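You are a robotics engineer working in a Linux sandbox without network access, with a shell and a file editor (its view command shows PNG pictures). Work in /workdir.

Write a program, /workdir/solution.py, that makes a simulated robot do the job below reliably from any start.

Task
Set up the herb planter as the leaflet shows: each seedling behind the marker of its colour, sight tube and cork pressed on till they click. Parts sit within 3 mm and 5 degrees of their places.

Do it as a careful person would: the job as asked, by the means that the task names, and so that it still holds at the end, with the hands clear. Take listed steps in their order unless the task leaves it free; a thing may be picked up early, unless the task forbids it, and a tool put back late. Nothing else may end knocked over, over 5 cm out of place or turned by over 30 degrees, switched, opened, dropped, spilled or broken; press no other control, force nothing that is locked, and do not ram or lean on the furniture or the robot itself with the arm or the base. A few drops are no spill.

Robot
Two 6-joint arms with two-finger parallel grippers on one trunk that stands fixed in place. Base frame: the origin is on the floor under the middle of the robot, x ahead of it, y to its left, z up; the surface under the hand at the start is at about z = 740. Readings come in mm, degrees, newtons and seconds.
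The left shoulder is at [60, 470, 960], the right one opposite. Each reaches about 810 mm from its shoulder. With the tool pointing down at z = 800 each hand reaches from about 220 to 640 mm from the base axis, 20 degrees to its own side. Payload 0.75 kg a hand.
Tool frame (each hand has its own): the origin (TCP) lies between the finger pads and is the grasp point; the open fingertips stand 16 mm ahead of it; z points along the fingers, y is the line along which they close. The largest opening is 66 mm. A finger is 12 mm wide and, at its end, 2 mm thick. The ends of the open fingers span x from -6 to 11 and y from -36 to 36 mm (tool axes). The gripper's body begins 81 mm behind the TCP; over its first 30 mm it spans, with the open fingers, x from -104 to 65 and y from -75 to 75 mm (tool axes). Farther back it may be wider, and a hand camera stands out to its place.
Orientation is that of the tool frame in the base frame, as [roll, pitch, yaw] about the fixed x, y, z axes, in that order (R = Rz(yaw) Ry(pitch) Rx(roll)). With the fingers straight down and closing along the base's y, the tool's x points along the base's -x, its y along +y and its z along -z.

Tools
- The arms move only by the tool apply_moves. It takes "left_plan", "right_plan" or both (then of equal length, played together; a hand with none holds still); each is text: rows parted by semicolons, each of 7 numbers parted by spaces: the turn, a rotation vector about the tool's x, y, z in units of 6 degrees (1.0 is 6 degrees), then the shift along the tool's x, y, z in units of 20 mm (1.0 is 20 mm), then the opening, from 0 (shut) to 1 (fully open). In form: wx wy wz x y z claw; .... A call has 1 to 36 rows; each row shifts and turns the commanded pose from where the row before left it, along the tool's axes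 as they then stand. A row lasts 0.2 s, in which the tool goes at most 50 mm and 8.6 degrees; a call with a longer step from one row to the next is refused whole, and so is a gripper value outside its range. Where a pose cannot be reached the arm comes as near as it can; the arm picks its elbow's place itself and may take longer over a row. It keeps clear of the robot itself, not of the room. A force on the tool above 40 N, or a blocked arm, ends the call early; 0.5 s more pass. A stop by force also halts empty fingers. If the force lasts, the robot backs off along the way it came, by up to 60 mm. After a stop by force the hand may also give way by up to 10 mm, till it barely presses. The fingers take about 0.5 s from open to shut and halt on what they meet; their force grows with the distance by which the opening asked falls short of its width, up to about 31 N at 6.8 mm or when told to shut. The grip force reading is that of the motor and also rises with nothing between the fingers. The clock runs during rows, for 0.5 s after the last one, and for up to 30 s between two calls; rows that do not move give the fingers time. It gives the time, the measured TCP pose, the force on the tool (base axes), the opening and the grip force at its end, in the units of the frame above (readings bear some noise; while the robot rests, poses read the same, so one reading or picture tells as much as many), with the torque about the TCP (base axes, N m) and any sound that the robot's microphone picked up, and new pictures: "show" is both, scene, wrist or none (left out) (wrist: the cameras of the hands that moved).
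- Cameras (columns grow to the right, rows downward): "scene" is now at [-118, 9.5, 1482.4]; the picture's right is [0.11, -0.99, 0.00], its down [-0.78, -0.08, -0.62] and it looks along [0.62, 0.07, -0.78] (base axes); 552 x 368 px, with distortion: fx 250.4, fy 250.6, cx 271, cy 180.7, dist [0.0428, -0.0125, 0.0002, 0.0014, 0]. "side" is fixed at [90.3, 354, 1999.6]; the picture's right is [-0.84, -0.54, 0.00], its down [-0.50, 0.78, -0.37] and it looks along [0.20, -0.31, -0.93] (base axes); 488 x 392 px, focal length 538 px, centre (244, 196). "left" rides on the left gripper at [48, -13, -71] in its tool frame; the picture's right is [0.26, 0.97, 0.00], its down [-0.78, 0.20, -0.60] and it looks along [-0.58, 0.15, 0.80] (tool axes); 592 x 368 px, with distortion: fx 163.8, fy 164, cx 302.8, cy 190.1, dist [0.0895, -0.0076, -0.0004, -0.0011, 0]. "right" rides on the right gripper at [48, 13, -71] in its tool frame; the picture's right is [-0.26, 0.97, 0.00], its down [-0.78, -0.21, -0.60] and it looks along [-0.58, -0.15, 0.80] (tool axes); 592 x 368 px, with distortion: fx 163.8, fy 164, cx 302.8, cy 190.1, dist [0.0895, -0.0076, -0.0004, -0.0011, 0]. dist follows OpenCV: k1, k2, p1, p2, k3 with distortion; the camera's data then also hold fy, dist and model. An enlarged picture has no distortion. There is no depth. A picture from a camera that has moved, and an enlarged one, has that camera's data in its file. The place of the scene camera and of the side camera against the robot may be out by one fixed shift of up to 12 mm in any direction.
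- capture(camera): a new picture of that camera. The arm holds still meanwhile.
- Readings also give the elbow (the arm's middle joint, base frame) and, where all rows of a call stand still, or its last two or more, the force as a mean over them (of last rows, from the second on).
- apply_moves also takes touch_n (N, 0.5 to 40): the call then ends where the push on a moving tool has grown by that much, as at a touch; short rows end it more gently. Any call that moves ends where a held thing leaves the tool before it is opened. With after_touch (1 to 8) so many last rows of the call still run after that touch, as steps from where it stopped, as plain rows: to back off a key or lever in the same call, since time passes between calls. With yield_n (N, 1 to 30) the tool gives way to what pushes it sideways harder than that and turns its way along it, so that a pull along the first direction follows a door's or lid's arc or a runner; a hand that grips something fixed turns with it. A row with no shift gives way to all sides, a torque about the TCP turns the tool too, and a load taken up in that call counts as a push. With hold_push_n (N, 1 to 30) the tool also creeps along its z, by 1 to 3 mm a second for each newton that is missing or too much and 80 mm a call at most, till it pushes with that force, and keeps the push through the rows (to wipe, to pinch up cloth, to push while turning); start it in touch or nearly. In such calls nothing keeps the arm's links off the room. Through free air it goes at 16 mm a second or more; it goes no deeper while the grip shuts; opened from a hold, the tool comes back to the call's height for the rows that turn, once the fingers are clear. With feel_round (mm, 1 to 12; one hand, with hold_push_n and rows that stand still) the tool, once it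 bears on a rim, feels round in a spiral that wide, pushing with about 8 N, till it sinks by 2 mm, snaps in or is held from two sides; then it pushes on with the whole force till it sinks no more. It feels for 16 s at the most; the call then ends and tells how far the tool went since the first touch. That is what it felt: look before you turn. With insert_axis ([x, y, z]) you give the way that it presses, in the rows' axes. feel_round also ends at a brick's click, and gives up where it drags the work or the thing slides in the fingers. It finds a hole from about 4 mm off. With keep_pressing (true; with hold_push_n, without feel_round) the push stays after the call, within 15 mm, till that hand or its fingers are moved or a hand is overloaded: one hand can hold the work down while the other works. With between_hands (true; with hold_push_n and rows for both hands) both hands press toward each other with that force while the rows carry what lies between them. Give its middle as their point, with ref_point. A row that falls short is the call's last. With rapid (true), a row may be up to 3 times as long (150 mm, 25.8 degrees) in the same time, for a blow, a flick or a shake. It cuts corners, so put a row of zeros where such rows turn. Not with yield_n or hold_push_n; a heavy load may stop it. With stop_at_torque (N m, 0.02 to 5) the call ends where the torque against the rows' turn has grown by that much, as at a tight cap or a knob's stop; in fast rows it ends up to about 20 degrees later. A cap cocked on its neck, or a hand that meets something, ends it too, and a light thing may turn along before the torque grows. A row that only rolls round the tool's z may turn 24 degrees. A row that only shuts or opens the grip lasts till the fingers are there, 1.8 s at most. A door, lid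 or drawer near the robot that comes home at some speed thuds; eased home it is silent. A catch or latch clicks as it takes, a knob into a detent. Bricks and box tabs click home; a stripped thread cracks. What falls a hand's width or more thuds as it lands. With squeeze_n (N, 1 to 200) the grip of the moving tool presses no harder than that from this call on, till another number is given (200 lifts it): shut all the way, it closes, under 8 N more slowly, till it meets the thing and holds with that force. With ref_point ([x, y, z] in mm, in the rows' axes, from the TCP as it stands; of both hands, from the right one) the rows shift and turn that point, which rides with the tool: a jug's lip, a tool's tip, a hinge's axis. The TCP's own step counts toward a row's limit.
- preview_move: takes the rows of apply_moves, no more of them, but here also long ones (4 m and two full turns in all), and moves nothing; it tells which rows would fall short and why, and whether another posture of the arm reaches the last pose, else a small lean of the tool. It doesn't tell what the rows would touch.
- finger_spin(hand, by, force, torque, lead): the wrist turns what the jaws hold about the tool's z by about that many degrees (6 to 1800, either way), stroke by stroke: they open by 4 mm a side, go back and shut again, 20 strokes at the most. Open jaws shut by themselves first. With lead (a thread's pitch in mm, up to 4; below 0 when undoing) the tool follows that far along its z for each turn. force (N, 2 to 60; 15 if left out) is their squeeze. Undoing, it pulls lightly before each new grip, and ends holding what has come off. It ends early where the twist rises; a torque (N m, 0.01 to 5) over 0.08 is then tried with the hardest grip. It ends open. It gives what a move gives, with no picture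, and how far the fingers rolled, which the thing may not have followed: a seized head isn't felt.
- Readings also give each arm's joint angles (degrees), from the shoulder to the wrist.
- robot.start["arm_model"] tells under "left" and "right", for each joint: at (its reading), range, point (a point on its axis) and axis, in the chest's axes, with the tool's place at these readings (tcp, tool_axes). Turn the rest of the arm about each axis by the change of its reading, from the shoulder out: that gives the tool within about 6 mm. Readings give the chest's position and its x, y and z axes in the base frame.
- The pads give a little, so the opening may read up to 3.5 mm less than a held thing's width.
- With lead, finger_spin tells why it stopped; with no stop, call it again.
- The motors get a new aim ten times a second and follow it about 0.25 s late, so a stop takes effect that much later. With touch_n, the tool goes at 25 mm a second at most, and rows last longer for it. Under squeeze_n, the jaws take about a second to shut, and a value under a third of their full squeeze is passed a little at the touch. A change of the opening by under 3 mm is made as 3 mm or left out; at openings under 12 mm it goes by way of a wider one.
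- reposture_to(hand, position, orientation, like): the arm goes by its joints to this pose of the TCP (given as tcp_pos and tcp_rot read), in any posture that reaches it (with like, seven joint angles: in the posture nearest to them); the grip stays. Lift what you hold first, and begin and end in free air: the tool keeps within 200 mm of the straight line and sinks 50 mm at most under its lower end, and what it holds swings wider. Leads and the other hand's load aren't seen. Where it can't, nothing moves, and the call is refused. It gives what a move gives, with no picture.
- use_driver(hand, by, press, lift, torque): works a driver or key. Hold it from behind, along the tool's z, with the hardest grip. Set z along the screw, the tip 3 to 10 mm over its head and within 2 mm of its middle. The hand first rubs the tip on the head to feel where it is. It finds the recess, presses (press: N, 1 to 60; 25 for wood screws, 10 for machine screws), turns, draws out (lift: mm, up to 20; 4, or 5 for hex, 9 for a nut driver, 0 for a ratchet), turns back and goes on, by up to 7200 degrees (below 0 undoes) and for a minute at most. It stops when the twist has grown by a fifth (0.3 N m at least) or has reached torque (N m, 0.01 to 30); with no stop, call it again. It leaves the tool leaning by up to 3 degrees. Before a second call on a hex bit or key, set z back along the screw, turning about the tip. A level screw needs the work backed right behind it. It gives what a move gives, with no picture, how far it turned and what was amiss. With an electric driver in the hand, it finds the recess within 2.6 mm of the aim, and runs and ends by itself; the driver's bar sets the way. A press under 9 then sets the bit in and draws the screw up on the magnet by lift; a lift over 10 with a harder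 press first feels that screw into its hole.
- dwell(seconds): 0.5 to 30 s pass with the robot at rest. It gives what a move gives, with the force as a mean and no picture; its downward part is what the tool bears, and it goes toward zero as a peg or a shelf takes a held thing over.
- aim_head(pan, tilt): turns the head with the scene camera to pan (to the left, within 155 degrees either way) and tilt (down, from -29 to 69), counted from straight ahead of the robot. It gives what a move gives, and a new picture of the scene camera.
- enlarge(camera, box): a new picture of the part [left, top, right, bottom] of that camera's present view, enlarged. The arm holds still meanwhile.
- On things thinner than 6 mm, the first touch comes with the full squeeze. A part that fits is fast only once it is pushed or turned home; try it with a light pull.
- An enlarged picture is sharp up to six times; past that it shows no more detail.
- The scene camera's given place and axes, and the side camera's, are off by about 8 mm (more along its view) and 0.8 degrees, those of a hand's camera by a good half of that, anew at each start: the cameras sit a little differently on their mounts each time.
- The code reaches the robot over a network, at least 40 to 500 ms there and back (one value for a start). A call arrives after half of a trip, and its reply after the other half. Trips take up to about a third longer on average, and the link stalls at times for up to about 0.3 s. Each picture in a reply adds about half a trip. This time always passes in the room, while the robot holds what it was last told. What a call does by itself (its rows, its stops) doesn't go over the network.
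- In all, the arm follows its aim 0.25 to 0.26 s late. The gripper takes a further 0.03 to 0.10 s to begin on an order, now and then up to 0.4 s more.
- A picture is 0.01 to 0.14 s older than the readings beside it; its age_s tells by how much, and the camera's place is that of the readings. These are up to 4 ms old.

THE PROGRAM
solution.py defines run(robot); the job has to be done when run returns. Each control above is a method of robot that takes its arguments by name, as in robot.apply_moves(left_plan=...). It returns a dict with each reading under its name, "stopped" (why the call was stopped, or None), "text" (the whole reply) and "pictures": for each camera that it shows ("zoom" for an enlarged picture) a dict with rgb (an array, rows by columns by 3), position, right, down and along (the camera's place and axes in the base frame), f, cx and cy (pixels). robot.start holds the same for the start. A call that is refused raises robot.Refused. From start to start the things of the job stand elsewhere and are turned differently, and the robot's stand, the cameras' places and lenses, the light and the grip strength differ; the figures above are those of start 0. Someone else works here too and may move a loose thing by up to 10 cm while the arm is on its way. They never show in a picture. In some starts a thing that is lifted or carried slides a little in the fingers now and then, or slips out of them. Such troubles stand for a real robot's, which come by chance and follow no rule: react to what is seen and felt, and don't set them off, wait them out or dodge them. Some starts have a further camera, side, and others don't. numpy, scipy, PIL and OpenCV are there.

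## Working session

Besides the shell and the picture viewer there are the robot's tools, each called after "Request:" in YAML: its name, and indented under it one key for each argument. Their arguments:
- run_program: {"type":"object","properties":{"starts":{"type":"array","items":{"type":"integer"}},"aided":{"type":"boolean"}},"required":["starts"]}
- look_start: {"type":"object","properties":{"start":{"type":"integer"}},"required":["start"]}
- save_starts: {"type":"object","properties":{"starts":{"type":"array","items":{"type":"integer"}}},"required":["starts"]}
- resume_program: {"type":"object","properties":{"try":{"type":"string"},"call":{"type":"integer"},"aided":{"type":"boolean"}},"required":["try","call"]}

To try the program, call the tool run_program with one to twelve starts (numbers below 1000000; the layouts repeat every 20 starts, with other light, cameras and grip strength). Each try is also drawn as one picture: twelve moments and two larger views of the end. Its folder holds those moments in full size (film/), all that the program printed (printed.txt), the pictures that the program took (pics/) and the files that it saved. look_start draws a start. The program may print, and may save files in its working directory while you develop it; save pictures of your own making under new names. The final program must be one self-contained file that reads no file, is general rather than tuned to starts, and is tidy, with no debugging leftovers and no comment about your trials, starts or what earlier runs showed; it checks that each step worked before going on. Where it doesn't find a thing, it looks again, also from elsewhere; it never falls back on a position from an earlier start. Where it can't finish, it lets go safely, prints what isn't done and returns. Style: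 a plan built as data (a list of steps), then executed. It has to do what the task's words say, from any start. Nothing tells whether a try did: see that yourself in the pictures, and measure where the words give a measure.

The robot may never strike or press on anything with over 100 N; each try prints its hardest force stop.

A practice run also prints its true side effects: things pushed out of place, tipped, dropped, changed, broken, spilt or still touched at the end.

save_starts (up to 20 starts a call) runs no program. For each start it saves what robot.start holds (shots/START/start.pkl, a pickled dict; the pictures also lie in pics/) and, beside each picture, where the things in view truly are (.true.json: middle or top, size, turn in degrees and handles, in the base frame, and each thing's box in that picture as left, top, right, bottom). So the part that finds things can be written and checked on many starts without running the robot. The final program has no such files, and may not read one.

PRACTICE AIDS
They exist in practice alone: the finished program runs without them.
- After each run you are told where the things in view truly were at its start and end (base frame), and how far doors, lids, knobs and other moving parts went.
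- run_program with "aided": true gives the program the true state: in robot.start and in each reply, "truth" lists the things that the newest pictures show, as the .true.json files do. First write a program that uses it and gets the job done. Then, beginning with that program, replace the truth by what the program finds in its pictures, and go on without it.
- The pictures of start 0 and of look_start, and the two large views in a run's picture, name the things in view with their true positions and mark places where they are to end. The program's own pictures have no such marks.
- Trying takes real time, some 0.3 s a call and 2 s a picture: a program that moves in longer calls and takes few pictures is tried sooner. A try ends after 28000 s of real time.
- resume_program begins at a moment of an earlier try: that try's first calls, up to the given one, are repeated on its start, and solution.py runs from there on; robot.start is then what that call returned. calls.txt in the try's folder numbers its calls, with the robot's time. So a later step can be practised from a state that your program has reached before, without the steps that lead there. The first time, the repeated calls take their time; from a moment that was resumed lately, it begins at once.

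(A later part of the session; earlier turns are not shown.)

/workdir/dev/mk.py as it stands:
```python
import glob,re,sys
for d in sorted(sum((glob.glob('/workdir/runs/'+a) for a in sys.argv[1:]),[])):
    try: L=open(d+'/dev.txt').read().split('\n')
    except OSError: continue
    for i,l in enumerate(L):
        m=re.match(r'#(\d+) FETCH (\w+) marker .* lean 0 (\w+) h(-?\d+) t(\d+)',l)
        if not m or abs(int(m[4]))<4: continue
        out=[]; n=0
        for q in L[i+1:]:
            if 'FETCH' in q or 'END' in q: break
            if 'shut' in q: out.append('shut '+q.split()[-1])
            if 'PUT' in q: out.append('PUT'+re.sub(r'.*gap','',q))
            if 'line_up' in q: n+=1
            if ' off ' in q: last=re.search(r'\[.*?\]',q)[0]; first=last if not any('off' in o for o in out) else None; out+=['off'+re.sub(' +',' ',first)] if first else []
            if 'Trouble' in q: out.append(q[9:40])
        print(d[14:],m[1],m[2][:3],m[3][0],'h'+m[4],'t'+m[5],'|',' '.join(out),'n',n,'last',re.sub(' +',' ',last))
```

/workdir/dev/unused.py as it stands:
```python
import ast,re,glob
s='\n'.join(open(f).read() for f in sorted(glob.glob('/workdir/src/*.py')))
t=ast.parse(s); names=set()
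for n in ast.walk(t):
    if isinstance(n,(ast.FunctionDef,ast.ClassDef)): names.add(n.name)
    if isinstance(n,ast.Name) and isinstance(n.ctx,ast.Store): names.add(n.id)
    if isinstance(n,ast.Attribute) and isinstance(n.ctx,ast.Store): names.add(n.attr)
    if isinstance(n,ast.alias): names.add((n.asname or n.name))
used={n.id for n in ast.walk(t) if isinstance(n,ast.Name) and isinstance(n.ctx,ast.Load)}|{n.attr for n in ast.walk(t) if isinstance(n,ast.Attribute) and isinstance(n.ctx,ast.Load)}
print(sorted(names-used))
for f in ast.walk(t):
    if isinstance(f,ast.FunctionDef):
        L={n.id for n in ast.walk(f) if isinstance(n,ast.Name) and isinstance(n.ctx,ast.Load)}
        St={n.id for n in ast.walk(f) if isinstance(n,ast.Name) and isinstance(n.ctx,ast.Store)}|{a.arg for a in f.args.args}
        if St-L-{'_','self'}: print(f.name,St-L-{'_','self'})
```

```bash
cd /workdir; N=12 dev/tr '040*' | cut -c1-200; python3 dev/mk.py '040*'
```

```text
== 040_start286
#7 survey missing [] 
Trouble: the left camera does not show the deck where it was
#66 search deck 0.98/0r 0.63/0r 0.56/0r 0.53/0r 
#723 survey missing [] float 0.00
The planter is set up.
#723 END real 1741s cpu 355s
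== 040_start306
#7 survey missing [] 
Trouble: the right camera does not show the cork where it was
#202 search cork 0.94/0r 0.5/0r 0.35/0r 0.0/0r 
#202 survey missing [] float 0.00
Trouble: the pot does not go into its place
#311 survey missing ['pot'] float 0.00
 #385 ['stopped in row 8 (right hand): the held thing left the tool; the commanded pose is now the measured one']
#385 SLIP pot at [442.4 53.5 826.7] from [405.7 76.6 752. ] ['travel', 'arrive', 'put'] F [ 2.6 4.5 -0.2]
Trouble: the pot has slipped out of the right hand
#391 search pot 0.98/0r 0.72/0r 0.67/0r 0.35/0r 
The planter is set up.
#696 END real 1698s cpu 334s
== 040_start326
#7 survey missing [] 
Trouble: the left hand cannot reach that far
#147 survey missing ['deck'] 
#835 survey missing [] float 0.00
The planter is set up.
#835 END real 1884s cpu 354s
== 040_start346
#7 survey missing [] 
Trouble: the left camera does not show the cork where it was
#170 search cork 0.97/0r 0.54/0r 0.4/0r 0.37/0r 
#170 survey missing [] float 0.00
 #318 ['stopped in row 8 (left hand): the held thing left the tool; the commanded pose is now the measured one']
#318 SLIP pot at [414.3 114.9 821.8] from [400.3 139.1 752. ] ['travel', 'arrive', 'put'] F [-1.8 1.5 1. ]
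Trouble: the pot has slipped out of the left hand
#327 search pot 0.97/0r 0.7/0r 0.46/0r 0.41/0r 
 #342 ['stopped in row 7 (left hand): the held thing left the tool; the commanded pose is now the measured one']
#342 SLIP pot at [427.3 103.9 824.8] from [415.8 123.2 752. ] ['travel', 'arrive', 'put'] F [ 1.1 -0.7 -0.3]
#348 search pot 0.99/0r 0.68/0r 0.38/0r 0.37/0r 
 #608 ['stopped in row 9 (left hand): the held thing left the tool; the commanded pose is now the measured one']
== 040_start366
#7 survey missing [] 
#657 survey missing [] float 0.00
The planter is set up.
#657 END real 1570s cpu 303s
== 040_start386
#7 survey missing [] 
#660 survey missing [] float 0.00
The planter is set up.
#660 END real 1617s cpu 295s
040_start286 544 bas l h-10 t50 | shut 34.5 PUT 34.5 h-10 t51 off[ 0.1 4.6 30. -0. 0.2 0.4] n 3 last [ 0.4 -0.6 0.3 -0.3 -0.4 1. ]
040_start286 592 chi r h9 t55 | shut 34.5 PUT 34.5 h9 t54 off[ 1.9 -2.6 24.6 -0.8 0.9 -0.7] n 3 last [ 0.3 1.5 -0.1 -0. -0.2 -0.6]
040_start286 636 chi l h-11 t50 | shut 34.8 PUT 34.8 h-12 t53 off[ 2.3 2.7 25.7 -0.1 -2.1 -0.6] n 2 last [-0.4 -0.5 0. -0.4 0.4 1. ]
040_start306 575 bas l h-9 t50 | shut 34.9 PUT 34.9 h-11 t54 off[-3.9 4. 24.7 0.1 -1.5 -0.1] n 2 last [ 0.4 -0.7 0.6 -0.2 -0.8 0.9]
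040_start306 615 chi r h10 t55 | shut 34.6 PUT 34.6 h11 t56 off[ 4.1 -4.2 19.5 -1.4 1.7 -1.1] n 2 last [-0.1 0.4 0.1 -0.1 0.8 -0.3]
040_start326 632 bas l h-10 t50 | shut 35.0 PUT 35.0 h-13 t54 off[-0.5 7.9 25.3 -0.4 -1.9 0.4] n 3 last [-0.3 -0.8 0.2 0.2 -0.4 0.1]
040_start326 733 chi l h-10 t50 | shut 35.0 PUT 35.0 h-13 t56 off[ 2.1 2.8 29.7 -0.5 -2.5 -1.2] n 3 last [-0.2 -0.6 0.1 0.2 0. 0.1]
040_start346 591 bas l h-11 t50 | shut 34.6 PUT 34.6 h-11 t55 the basil marker has slipped ou n 1 last [-0.2 -0.6 0.1 0.2 0. 0.1]
040_start346 687 chi r h9 t55 | shut 34.6 PUT 34.6 h10 t55 off[ 6.1 -3. 25.7 -0.3 0.1 -0.5] n 2 last [ 0.7 1. 0.1 0.3 -0.4 1. ]
040_start366 528 bas l h-10 t50 | shut 34.6 PUT 34.6 h-11 t54 off[ 0.7 2.6 26.5 -0.1 -3.3 -0.3] n 2 last [ 0.5 0.5 0.3 -0.1 -0.5 -0.2]
040_start366 568 chi r h10 t55 | shut 34.6 PUT 34.6 h9 t56 off[-0.8 -1.4 21.9 -0.7 1. 0. ] n 2 last [ 0.3 -0.5 -0.1 -0.1 0.4 0.1]
040_start386 537 bas l h-10 t50 | shut 34.6 PUT 34.6 h-10 t52 off[-2.2 5.2 28.4 -1.1 -1.4 -0.6] n 2 last [ 1.3 -0.4 0.1 0. -0.8 0.3]
040_start386 574 chi r h10 t55 | shut 34.6 PUT 34.6 h11 t63 off[ 4.7 -2.4 23.6 -0.9 -3.3 -0.1] n 2 last [-0.2 -0. 0.3 0.7 1. -1. ]
```

```bash
cd /workdir; dev/lg 040_start326 90 200 | cut -c1-190
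```

```text
#92 fit1 left d=[0.1 -1 0.2 0.3 0.2 0.1] 0.87 | trough [0 -0.9 0 0 0 -0.1] 981/0.91 | deck [0 0 -0.1 -0.1 0 0] 1486/0.86
#92 off [0.5 -1.7 17 -1.8 -0.7 -0.1] gap 54.0 F [7.9 -5.7 -2.5]
#94 line_up 2 [0 0.2 0 0.7 -0.3 0] up 7.5
#98 sink 4 [1.2 0.2 -0.4 0.7 -0.5 0.1] F [-1.6 2 7]
#102 fit1 left d=[-0.3 -1 0.4 0.1 0.1 0.1] 0.85 | trough [0 -0.6 0 0 0 -0.1] 953/0.89 | deck [0.1 0 0 -0.4 -2 0] 1506/0.87
#102 off [3 -0.1 17.2 -1.6 -2.5 0.4] gap 54.0 F [8.2 -5.5 -3.7]
#104 line_up 2 [-0.1 0.3 0 0 0 0] up 3.6
#108 sink 4 [1.9 -0.9 -0.4 -0.2 -0.4 0.2] F [-2.4 0.7 6.9]
#112 fit1 left d=[0 0.6 -0.3 0 -0.4 -0.1] 0.86 | trough [-0.2 0.2 0 0 0 -0.1] 1000/0.94 | deck [0.1 0.1 0 -0.4 -3 -0.1] 1541/0.86
#112 off [4 -1.9 18.5 -2.2 -4 0.5] gap 54.0 F [7.9 -4.5 -2.5]
#115 line_up 3 [0 0.1 0 -0.2 0.1 0] up 3.7
#118 sink 3 [1.7 -0.3 0.9 -0.3 -0.1 0.2] F [-8.1 5.4 6.1]
#122 fit1 left d=[-0.2 0 0 0.1 -0.5 -0.1] 0.88 | trough [-0.5 0 0 0 0 -0.2] 1029/0.93 | deck [0 0 0 -0.1 -0.1 0] 1546/0.85
#122 off [4 -2.9 22.7 -2.5 -1.2 0.2] gap 54.0 F [6.1 -3.2 -3.2]
#124 line_up 2 [0 0.2 0 0.3 -0.4 0] up 11.5
#127 sink 3 [1.2 -0.1 0.7 0.2 -0.7 0.1] F [-1 0.8 6.8]
#131 fit1 left d=[-0.6 -1.1 0.1 0.3 -0.1 -0.2] 0.88 | trough [-0.8 -0.8 0 0 0 -0.2] 991/0.95 | deck [0 -0.2 -0.3 -0.1 0 0.1] 1541/0.88
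#131 off [1 -2.1 17.4 -1.5 -0.4 -0.1] gap 54.0 F [0.4 0.6 -3.4]
#133 line_up 2 [0.2 0.1 0 1 -0.2 0] up 10.5
#138 sink 5 [0.6 -0.5 -2.7 1.1 -0.3 0.1] F [0.7 -1.1 10.9]
#142 fit2 left d=[-0.2 -0.1 0.2 0 -0.1 0.1] 0.90 | trough [0.5 -0.1 0 0 0 0.3] 1044/0.95 | deck [0.1 0.2 -0.1 -0.5 -7 -0.2] 1556/0.90
#142 off [4.5 -1.7 20 -2 -7.7 0.6] gap 54.0 F [10 -6.2 -3.5]
#142 line_up 0 [1.3 0.8 0 0.2 -7.1 0.7] up 8.0
Trouble: the left hand cannot reach that far
#147 survey missing ['deck'] 
#147 PUT stop (np.float64(-45.0), np.float64(-20.0), np.float64(0.0)) gap 54.0 h-1 t9
#150 fit2 left d=[0 1.6 -1 -0.3 0.7 0.5] 0.92 | board [0 0 0 0 0 0] 118/0.94 | deck [-0.2 0.3 0.4 0.6 -1.4 0] 1131/0.90
#150 off [-8.8 4.6 2.4 0.1 0.8 0.1] gap 54.0 F [-3.5 3.2 1.9]
#153 fit1 left d=[0.1 -0.8 0.6 -0.1 0.2 0.2] 0.83 | board [0 0 0 0 0 0] 160/0.97 | ?pot 109/0.24 | deck [0 -0.1 -0.1 0.3 -0.1 0.1] 1075/0.88
#153 off [1.7 -1.8 1.4 -0.3 0 0.1] gap 54.0 F [-3 2.8 6.2]
#158 fit1 left d=[0.8 -0.1 0.5 -0.1 0.3 0.2] 0.86 | deck [0.9 -0.3 1.5 0.2 0.1 0.2] 1404/0.83 | ?pot 25/0.27
#158 off [2.2 -1.9 1.5 0.2 0.1 0.2] gap 65.7 F [0.8 -0.3 -2.5]
#158 FETCH deck [487.9 25.9 752] lean 0 left h-0 t20 t 240.2
#160 fit1 left d=[-1.1 -0.1 -0.7 0.1 -0.4 -0.2] 0.95 | deck [-0.3 0.7 0 0 0 -0.5] 576/0.91
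#164 fit1 left d=[-0.4 0.3 -0.3 0.1 -0.3 -0.1] 0.87 | deck [-0.7 -0.1 0 0 0 -0.2] 976/0.83
#166 line_up 2 [-0.1 0 0 -0.3 -0.1 0] up 4.9
#167 sink 1 [0 -1.1 0.7 -0.4 -0.1 -0.3] F [-3.1 2.9 0.8]
#168 shut 54.0
#170 fit1 left d=[-0.1 0.2 -0.3 0.1 -0.2 -0.1] 0.86 | deck [0.3 -0.9 -0.7 -0.4 -0.4 -0.3] 801/0.89
#172 PUT deck gap 54.0 h-1 t20
#176 fit1 left d=[0.5 0.5 0.9 -0.3 -0.1 -0.3] 0.90 | trough [-0.9 -0.1 0 0 0 -0.3] 1087/0.95 | deck [0.3 -0.2 -0.4 -0.1 0.3 -0.1] 1570/0.88
#176 off [1.6 2.6 37.4 0.1 0.4 0.3] gap 54.0 F [-1.7 0.9 0.4]
#180 fit1 left d=[2.2 -0.2 0 0.1 0 -0.5] 0.91 | trough [1.1 -0.4 0 0 0 -0.4] 1149/0.95 | deck [0.1 0 -0.1 -0.1 0 0] 1573/0.89
#180 off [-0.3 -2.9 35.5 -0.2 -0.3 -0.2] gap 54.0 F [9 -4.9 -2.2]
#182 line_up 2 [-0.1 -0.1 0 0.6 -0.2 -0.1] up 5.4
#183 sink 1 [-1.6 2 -6.2 1.2 0.3 -0.2] F [-6.8 4.9 -2.2]
#186 fit1 left d=[0.1 0 -0.3 0.1 0.4 0.3] 0.85 | trough [-0.2 0.1 0 0 0 0.2] 976/0.87 | deck [0 0 0 0.1 0.2 0] 1551/0.88
#186 off [-1.7 1.9 19.4 1.2 0.7 -0.4] gap 54.0 F [-6.8 4.9 -2.2]
#190 fit1 left d=[0.1 -0.1 0.1 -0.1 0.2 0.1] 0.85 | trough [0 0.1 0 0 0 0.1] 1003/0.91 | deck [0 0.2 0.2 0.2 -0.2 0] 1539/0.86
#190 off [1.6 -1.8 19.4 -2.3 -0.7 -0.2] gap 54.0 F [7.8 -4.6 -3]
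#191 line_up 1 [0.2 0 0 0 -0.1 0] up 7.5
#194 sink 3 [1.4 -0.3 0.4 0.1 -0.3 -0.1] F [0.4 0.9 4.4]
#198 fit1 left d=[-0.2 -0.6 0.2 0.1 0 0.1] 0.85 | trough [0 -0.7 0 0 0 0] 993/0.90 | deck [0 -0.1 -0.1 -0.1 0.1 0] 1535/0.87
#198 off [0.5 -1.3 17.3 -1.8 -0.3 -0.1] gap 54.0 F [5.6 -4.2 -2.9]
#199 line_up 1 [0.1 0 0 0.3 0 0] up 7.0
```

```bash
cd /workdir; dev/lg 040_start306 225 345 | cut -c1-170 | head -70; dev/lg 040_start346 600 690 | cut -c1-170
```

```text
#226 line_up 3 [-0.1 -0.2 0 0.2 -0.1 0] up 4.8
#230 sink 4 [-0.7 0 -4.8 0 0 0.1] F [0.1 -0.8 2.9]
#232 fit1 right d=[0.2 0 0.1 0 0 -0.3] 0.86 | cork [0.3 0.1 -0.3 0.2 0.4 -0.5] 189/0.88
#232 off [-1.4 -0.8 6.9 -0.6 0.1 0.4] gap 30.2 F [0.1 -0.8 2.9]
#235 fit1 right d=[0.1 -0.2 0.3 0 0 -0.1] 0.84 | cork [0.2 0.2 -1.1 0.3 -0.2 -0.8] 221/0.78
#235 off [-0.4 -0.4 2.7 -0.6 -0.8 0.6] gap 30.2 F [-0.1 -0.5 6.9]
#240 fit2 right d=[-0.1 0.4 -0.4 0 0 -0.1] 0.90 | cork [0.9 1.2 0.8 -0.7 1.1 0] 267/0.89
#240 off [0.8 1.2 0.8 -0.7 1.1 0] gap 43.6 F [0.3 0 -2.8]
#240 PRESS cork
#242 fit1 right d=[-0.5 0.3 0.9 0.2 -0.1 -0.1] 0.88
#246 line_up 3 [0 -0.1 0 -0.5 0.1 0] up 3.0
#250 sink 4 [2.2 0.4 2.2 -0.3 -0.3 -0.1] F [-5.2 -2.8 3.9]
#251 push 8 [1.9 0.3 1.7 -0.3 -0.3 0.3] F [7.2 5.2 13]
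#252 push 13 [0.9 -0.3 1.4 -0.5 -0.3 0.3] F [4.8 3.7 15.6]
 #253 ['heard: snap']
#253 push 18 [-0.9 -1.9 0.4 -1.1 0 0.5] F [8.1 5.2 19.8]
#255 FETCH pot [405.5 243 752] lean 0 left h55 t35 t 398.5
#258 fit2 left d=[-1.4 -3.6 2.4 1 0.2 0.7] 0.83 | ?trough 28/0.04 | pot [0.7 -0.4 0 0 0 0] 204/0.82
#262 fit1 left d=[-1.5 1.1 -1.5 0 -0.8 -0.6] 0.88 | pot [-1 0.3 0 0 0 0] 686/0.84
#264 line_up 2 [-0.1 0.2 0 -0.4 -0.8 -0.1] up 4.6
#266 sink 2 [0.1 0.4 -1.5 -0.4 -1 0.1] F [-0.5 1.3 1]
#267 shut 50.4
#269 fit1 left d=[-0.5 0.5 0.1 -0.5 -0.2 -0.3] 0.92 | ?trough 21/0.05 | pot [-0.3 1.2 -0.5 -0.3 0 1.2] 606/0.89
#271 PUT basil pot gap 50.4 h-66 t35
#274 fit3 left d=[0.3 -1.8 -1.5 0.5 0.4 -0.1] 0.89 | pot [0.1 0 0.2 0.6 0.6 0.5] 479/0.92
#274 off [5.1 1.3 33.2 1.2 1.2 -1.8] gap 50.4 F [0.6 -0.6 1]
#277 fit1 left d=[0 0.2 0 0 0 -0.1] 0.90 | pot [0 0 0 0 -0.2 0.1] 488/0.87
#277 off [-2.5 -1.7 25.4 0 -0.3 -0.2] gap 50.4 F [8 -3.3 -1.5]
#280 line_up 3 [0 0 0 -0.1 -0.1 0] up 3.3
#283 sink 3 [-1.4 -0.1 -6 0 0.3 0] F [-0.7 0.2 1.6]
#285 fit1 left d=[0 0.1 0 0 0 -0.1] 0.91 | pot [0.2 0 0 -0.1 0.5 0.2] 472/0.85
#285 off [-2.1 0.1 19.7 0.4 0.3 -0.1] gap 50.4 F [-0.7 0.2 1.6]
#288 fit1 left d=[-0.2 -0.1 0.2 0 0.1 -0.1] 0.90 | pot [-0.1 0.1 0.3 0.3 -0.8 -0.8] 457/0.87
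#288 off [1.5 -1.7 7.5 -1.2 -0.6 -0.5] gap 50.4 F [-7.6 5.2 12.4]
#289 push 5 [2 2.2 -3 1.6 -1.9 -2] F [6.8 -3.5 8.3]
#291 fit1 left d=[0.3 -0.2 -0.1 0.1 0 0.2] 0.89 | pot [0.1 -0.1 -0.2 0.1 0.3 -0.2] 464/0.91
#291 off [1.5 1.9 4.9 1.7 -1.6 -2] gap 50.8 F [6.8 -3.5 8.3]
#294 fit1 left d=[-0.1 0.3 0 0 -0.1 0.1] 0.90 | pot [0.1 0 0 0 2.4 0.1] 451/0.87
#294 off [1.7 0.6 6.4 2.1 -0.5 -1.1] gap 50.8 F [-3.7 2.2 13.7]
#295 push 5 [3.3 1.3 -0.6 2.2 -2.6 -2.5] F [10 -5.1 9.8]
#297 fit1 left d=[0 -0.1 0 0.1 0 0.1] 0.89 | pot [0.1 0 -0.1 0.1 0.8 -0.4] 443/0.86
#297 off [2.1 1.5 6.3 2.7 -1.9 -2.2] gap 50.8 F [10 -5.1 9.8]
#300 fit2 left d=[-0.2 0.3 0 -0.1 0 -0.3] 0.90 | pot [0.2 0 0.2 0 7.4 -0.1] 437/0.81
#300 off [1 1.3 8.7 6.3 1.5 -0.8] gap 50.8 F [-1.6 1.3 11.9]
#301 push 5 [3.2 -1.8 3.6 2.6 -3.7 -3.1] F [12.3 -7.8 10]
#303 fit2 left d=[1.1 -0.9 -0.4 0.1 0.4 -0.2] 0.90 | pot [0.2 0 0 0 4.7 0] 427/0.82
#303 off [0.3 1 12.6 6.8 -1.5 -2.6] gap 50.8 F [12.3 -7.8 10]
Trouble: the pot does not go into its place
#311 survey missing ['pot'] float 0.00
#311 PUT basil pot gap 50.4 h16 t51
#314 fit2 left d=[0 1.4 1.5 0.1 0 0.7] 0.76 | pot [0 0 -0.3 0 0.1 0.2] 523/0.91
#314 off [-3.7 -3.4 33.4 0.8 0.5 0.7] gap 50.4 F [-2.1 2.6 0.9]
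#317 fit1 left d=[-0.9 -0.8 -0.6 0.1 -0.1 -0.3] 0.93 | pot [0 0 0 0 0 0] 513/0.90
#317 off [0.5 -1.1 30.8 -0.3 -0.5 -0.2] gap 50.4 F [5.3 -6.3 -2.6]
#319 line_up 2 [0.2 0.1 0 -0.1 -0.3 0] up 6.9
#322 sink 3 [-1.4 1.7 -8.6 0.5 0.3 -0.4] F [-3.8 3.8 0.5]
#324 fit1 left d=[-0.3 0 -0.4 -0.1 0.1 -0.2] 0.86 | pot [0.2 0 -0.3 0 0.1 0] 440/0.87
#324 off [-2.3 1 16.8 0.3 0.4 -0.7] gap 50.4 F [-3.8 3.8 0.5]
#327 fit2 left d=[-0.3 -0.4 0.1 0 0.3 -0.1] 0.83 | pot [0 -0.1 0 0 0 0] 463/0.92
#327 off [0.1 -0.4 0.6 0.1 -0.1 -0.7] gap 50.4 F [-5.2 4.8 4.4]
#332 fit1 left d=[0.4 0.1 0 0.1 -0.3 0.3] 0.89 | pot [0.4 -0.9 -0.3 0.3 0.8 0] 539/0.89
#332 off [0 -0.9 -0.3 0.3 0.7 0] gap 63.4 F [2.7 -2.4 -3.2]
#332 FETCH pot [405.5 159.8 752] lean 0 left h-115 t35 t 522.6
#335 fit1 left d=[-2.5 3.5 -0.3 0.1 -0.4 0] 0.86 | pot [-1.3 2 0 0 0 0] 205/0.82
#339 fit1 left d=[0.3 -0.7 -0.2 -0.1 0.5 0.1] 0.90 | pot [-0.1 -0.6 0 0 0 0] 699/0.90
#341 line_up 2 [-0.2 0 0 -0.1 0.4 -0.1] up 6.1
#343 sink 2 [-0.4 -0.1 -1.9 -0.1 0.5 -0.1] F [-2.8 0.3 0.1]
#344 shut 51.1
#601 line_up 3 [-0.1 -0.1 0 0 0 -0.1] up 2.2
#602 sink 1 [-0.1 -0.6 0.8 -0.2 -0.2 -0.1] F [-1.3 1.9 2.1]
#603 shut 34.6
#605 fit1 left d=[0.5 -0.2 0.4 0 0.4 0] 0.89 | basil marker [-0.2 0.2 0.7 -0.1 4.9 -0.8] 272/0.97
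#607 PUT basil marker gap 34.6 h-11 t55
 #608 ['stopped in row 9 (left hand): the held thing left the tool; the commanded pose is now the measured one']
#608 SLIP basil marker at [549.3 80 831.9] from [559.6 -45.2 780] ['travel', 'arrive', 'put'] F [0.6 -0.5 -0.4]
Trouble: the basil marker has slipped out of the left hand
#614 search basil marker 0.54/0r 0.53/0r 0.45/0r 0.37/0r 
#614 search basil marker 1.0/90r 0.57/90r 0.46/90r 0.4/90r 
#614 survey missing ['basil marker'] float 0.00
 TILTED basil marker [410.0, 116.0, 754.0] -61.0 90
#614 SCOUT basil marker
#616 fit1 left d=[0.9 1.5 -1.4 0.3 -0.1 -0.3] 0.91
#618 clues basil marker 0.99/90r 0.58/0r 0.46/0r 0.35/90r [[406.0, 98.0, 754.0], [402.0, 95.0, 761.0]]
#620 fit1 left d=[0.4 0.2 0.1 0 0 0.1] 0.93
#624 fit1 left d=[-0.6 1 -0.2 -0.2 0 -0.1] 0.91
#626 examine basil marker 1.0/91a 1.0/91a 1.0/91a 1.0/91a 
#626 SCOUTED basil marker [405.3 98 754] lean 90 toward 28 roll 0 trough [605.9 24.4 752]
#626 FETCH basil marker [381.5 85.3 754] lean 90 left h-152 t35 t 1238.7
#626 GRASP left h-152 t35 pad [-6.4 0 43] width 36.0
#628 fit1 left d=[-0.2 1.1 1.7 0.7 0.3 -0.6] 0.98 | basil marker [2 0.8 1.3 0.3 -0.5 -0.1] 102/1.00
#632 fit1 left d=[-0.1 1.4 -0.2 -0.1 -0.2 -0.1] 1.00 | basil marker [0 1.3 -0.5 0.1 0.1 0] 312/1.00
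#637 line_up 5 [0 0.1 0 -0.3 -0.1 0] up 6.8
#639 sink 2 [-1 0.4 -1.6 -0.2 0.2 0] F [-4.4 3 2.5]
#641 shut 34.8
#643 fit1 left d=[-0.2 0.9 -0.3 0 0 -0.1] 0.96 | basil marker [-0.2 -0.9 0.5 0.3 -0.1 0.6] 260/0.98
#645 PUT basil marker gap 34.8 h179 t55
#648 fit2 left d=[-0.8 -1.9 -0.3 -0.6 -0.4 -0.4] 0.90 | trough [-0.8 -0.2 0 0 0 -0.1] 428/0.94 | basil marker [0 -0.1 0.1 -0.4 -0.1 -0.2] 294/0.98
#648 off [-4.1 1.2 24.7 0.1 0.7 -0.6] gap 34.8 F [-0.6 -0.3 1.3]
#651 fit1 left d=[0.6 -0.3 0.6 0.1 0.3 -0.1] 0.89 | trough [-0.1 -0.3 0 0 0 0] 442/0.94 | basil marker [-0.1 0 0.1 0 -0.1 0] 293/0.98
#651 off [-0.5 -1.7 21.5 -0.3 0.3 -0.4] gap 34.8 F [-1.9 3 1.8]
#653 line_up 2 [0 0 0 0.1 0.4 0] up 4.3
#656 sink 3 [0.7 0.4 0.1 0.4 0.2 -0.2] F [-0.3 0.7 6.4]
#659 fit1 left d=[0.2 -0.1 0.4 0 0.1 0] 0.91 | trough [0.1 0 0 0 0 0.1] 466/0.97 | basil marker [0.1 0 -0.3 0 -0.3 0] 291/0.99
#659 off [-2 0.9 18.1 0.4 0.8 0] gap 34.8 F [3.3 -3.6 -3]
#663 line_up 4 [0 -0.2 0 -0.1 -0.2 0] up 7.1
#666 sink 3 [1.1 -0.6 0.6 0.1 -0.5 -0.2] F [0.2 0.6 5.9]
#669 fit1 left d=[0.5 0.1 0.3 0 0.1 0] 0.90 | trough [0.4 -0.1 0 0 0 -0.1] 482/0.94 | basil marker [0 0 0 0 -0.7 0] 284/0.95
#669 off [1.1 -0.3 23.4 -0.2 0.2 -0.1] gap 34.8 F [0.1 -1 -2]
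#671 line_up 2 [0.1 0.1 0 -0.1 0.6 0] up 8.1
#677 sink 6 [-1.2 0.1 -8.1 0.3 1 -0.1] F [1 0.3 1.8]
#679 fit1 left d=[0.3 0.1 -0.5 -0.1 0.1 -0.1] 0.91 | trough [0.1 0.2 0 0 0 0] 491/0.97 | basil marker [0 0 0 0 2 -0.2] 251/0.99
#679 off [0.1 0.7 8.8 0.2 -0.9 0.1] gap 34.8 F [1 0.3 1.8]
#682 fit1 left d=[0.1 -0.1 -0.2 0 0 0.1] 0.91 | trough [0.1 0 0 0 0 0] 583/0.98 | basil marker [-0.1 0 0.2 -0.3 0.4 -0.2] 231/0.97
#682 off [0.4 0.1 -0.2 -0.3 -0.6 -0.2] gap 34.8 F [-3.6 3.7 4]
#687 fit1 left d=[0.4 0.5 0.5 0 0.2 0] 0.91 | basil marker [1.1 0.4 0 -0.4 -0.1 0.1] 242/0.95
#687 off [0.9 0.2 0 -0.4 -0.1 0.1] gap 47.8 F [3.1 -1.8 -3]
#687 FETCH chives marker [482.5 -179.4 752] lean 0 right h9 t55 t 1355.4
```

```bash
cd /workdir; dev/build.sh final; mkdir -p dev/src_041 && cp src/* dev/src_041/; md5sum solution.py; awk 'length>100' solution.py; python3 dev/unused.py; grep -n "open(\|pickle\|truth\|print(" solution.py; cat src/10_base.py | head -80
```

```text
2219 lines
8a77c07dbcd33b775d1943fc69808ff9  solution.py
['_', '__init__']
2183:            print(f'{type(trouble).__name__}: {trouble}')
2216:            print('The planter is set up.')
2218:    print('Not done:', ', '.join(step.name for step in undone))
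"""Sets up the herb planter: float, deck, sight tube, cork, pots, seedlings and markers.

The head camera maps the kit by fitting models of the parts to the edges in its pictures. Each
hand is then steered by its own camera, which sees the held part and its place at once.
Lengths are in mm, angles in degrees unless a name says otherwise, poses are 4 x 4 matrices.
"""
from copy import copy
from dataclasses import dataclass, replace
from itertools import chain, product
from operator import itemgetter

import cv2
import numpy as np
from scipy.spatial import ConvexHull
from scipy.spatial.transform import Rotation

UP = np.array([0.0, 0.0, 1.0])
FIRST = itemgetter(0)


class Trouble(Exception):
    """A step did not go as planned."""


# ---------------------------------------------------------------------------------- poses

def turn(vector):
    """The rotation matrix of a rotation vector."""
    return cv2.Rodrigues(np.radians(np.asarray(vector, float)))[0]


def turn_of(matrix):
    """The rotation vector of a rotation matrix."""
    return np.degrees(Rotation.from_matrix(matrix).as_rotvec())


def pose(place=(0, 0, 0), axes=None):
    out = np.eye(4)
    out[:3, 3] = place
    if axes is not None:
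        out[:3, :3] = axes
    return out


def upright(place, yaw=0.0):
    return pose(place, turn([0, 0, yaw]))


def inverse(frame):
    return np.linalg.inv(frame)


def carry(frame, points):
    return np.asarray(points, float) @ frame[:3, :3].T + frame[:3, 3]


def nudged(frame, step):
    """The frame shifted by step[:3] and turned about its own origin by step[3:], in outer axes."""
    return pose(frame[:3, 3] + step[:3], turn(step[3:]) @ frame[:3, :3])


def step_between(start, end):
    return np.r_[end[:3, 3] - start[:3, 3], turn_of(end[:3, :3] @ start[:3, :3].T)]


def raised(frame, height):
    return pose(frame[:3, 3] + height * UP, frame[:3, :3])


def yaw_of(frame):
    return np.degrees(np.arctan2(frame[1, 0] - frame[0, 1], frame[0, 0] + frame[1, 1]))


def lean_of(frame):
    return np.degrees(np.arccos(np.clip(frame[2, 2], -1, 1)))


def tumbled(frame):
    return lean_of(frame) > 0.1
```

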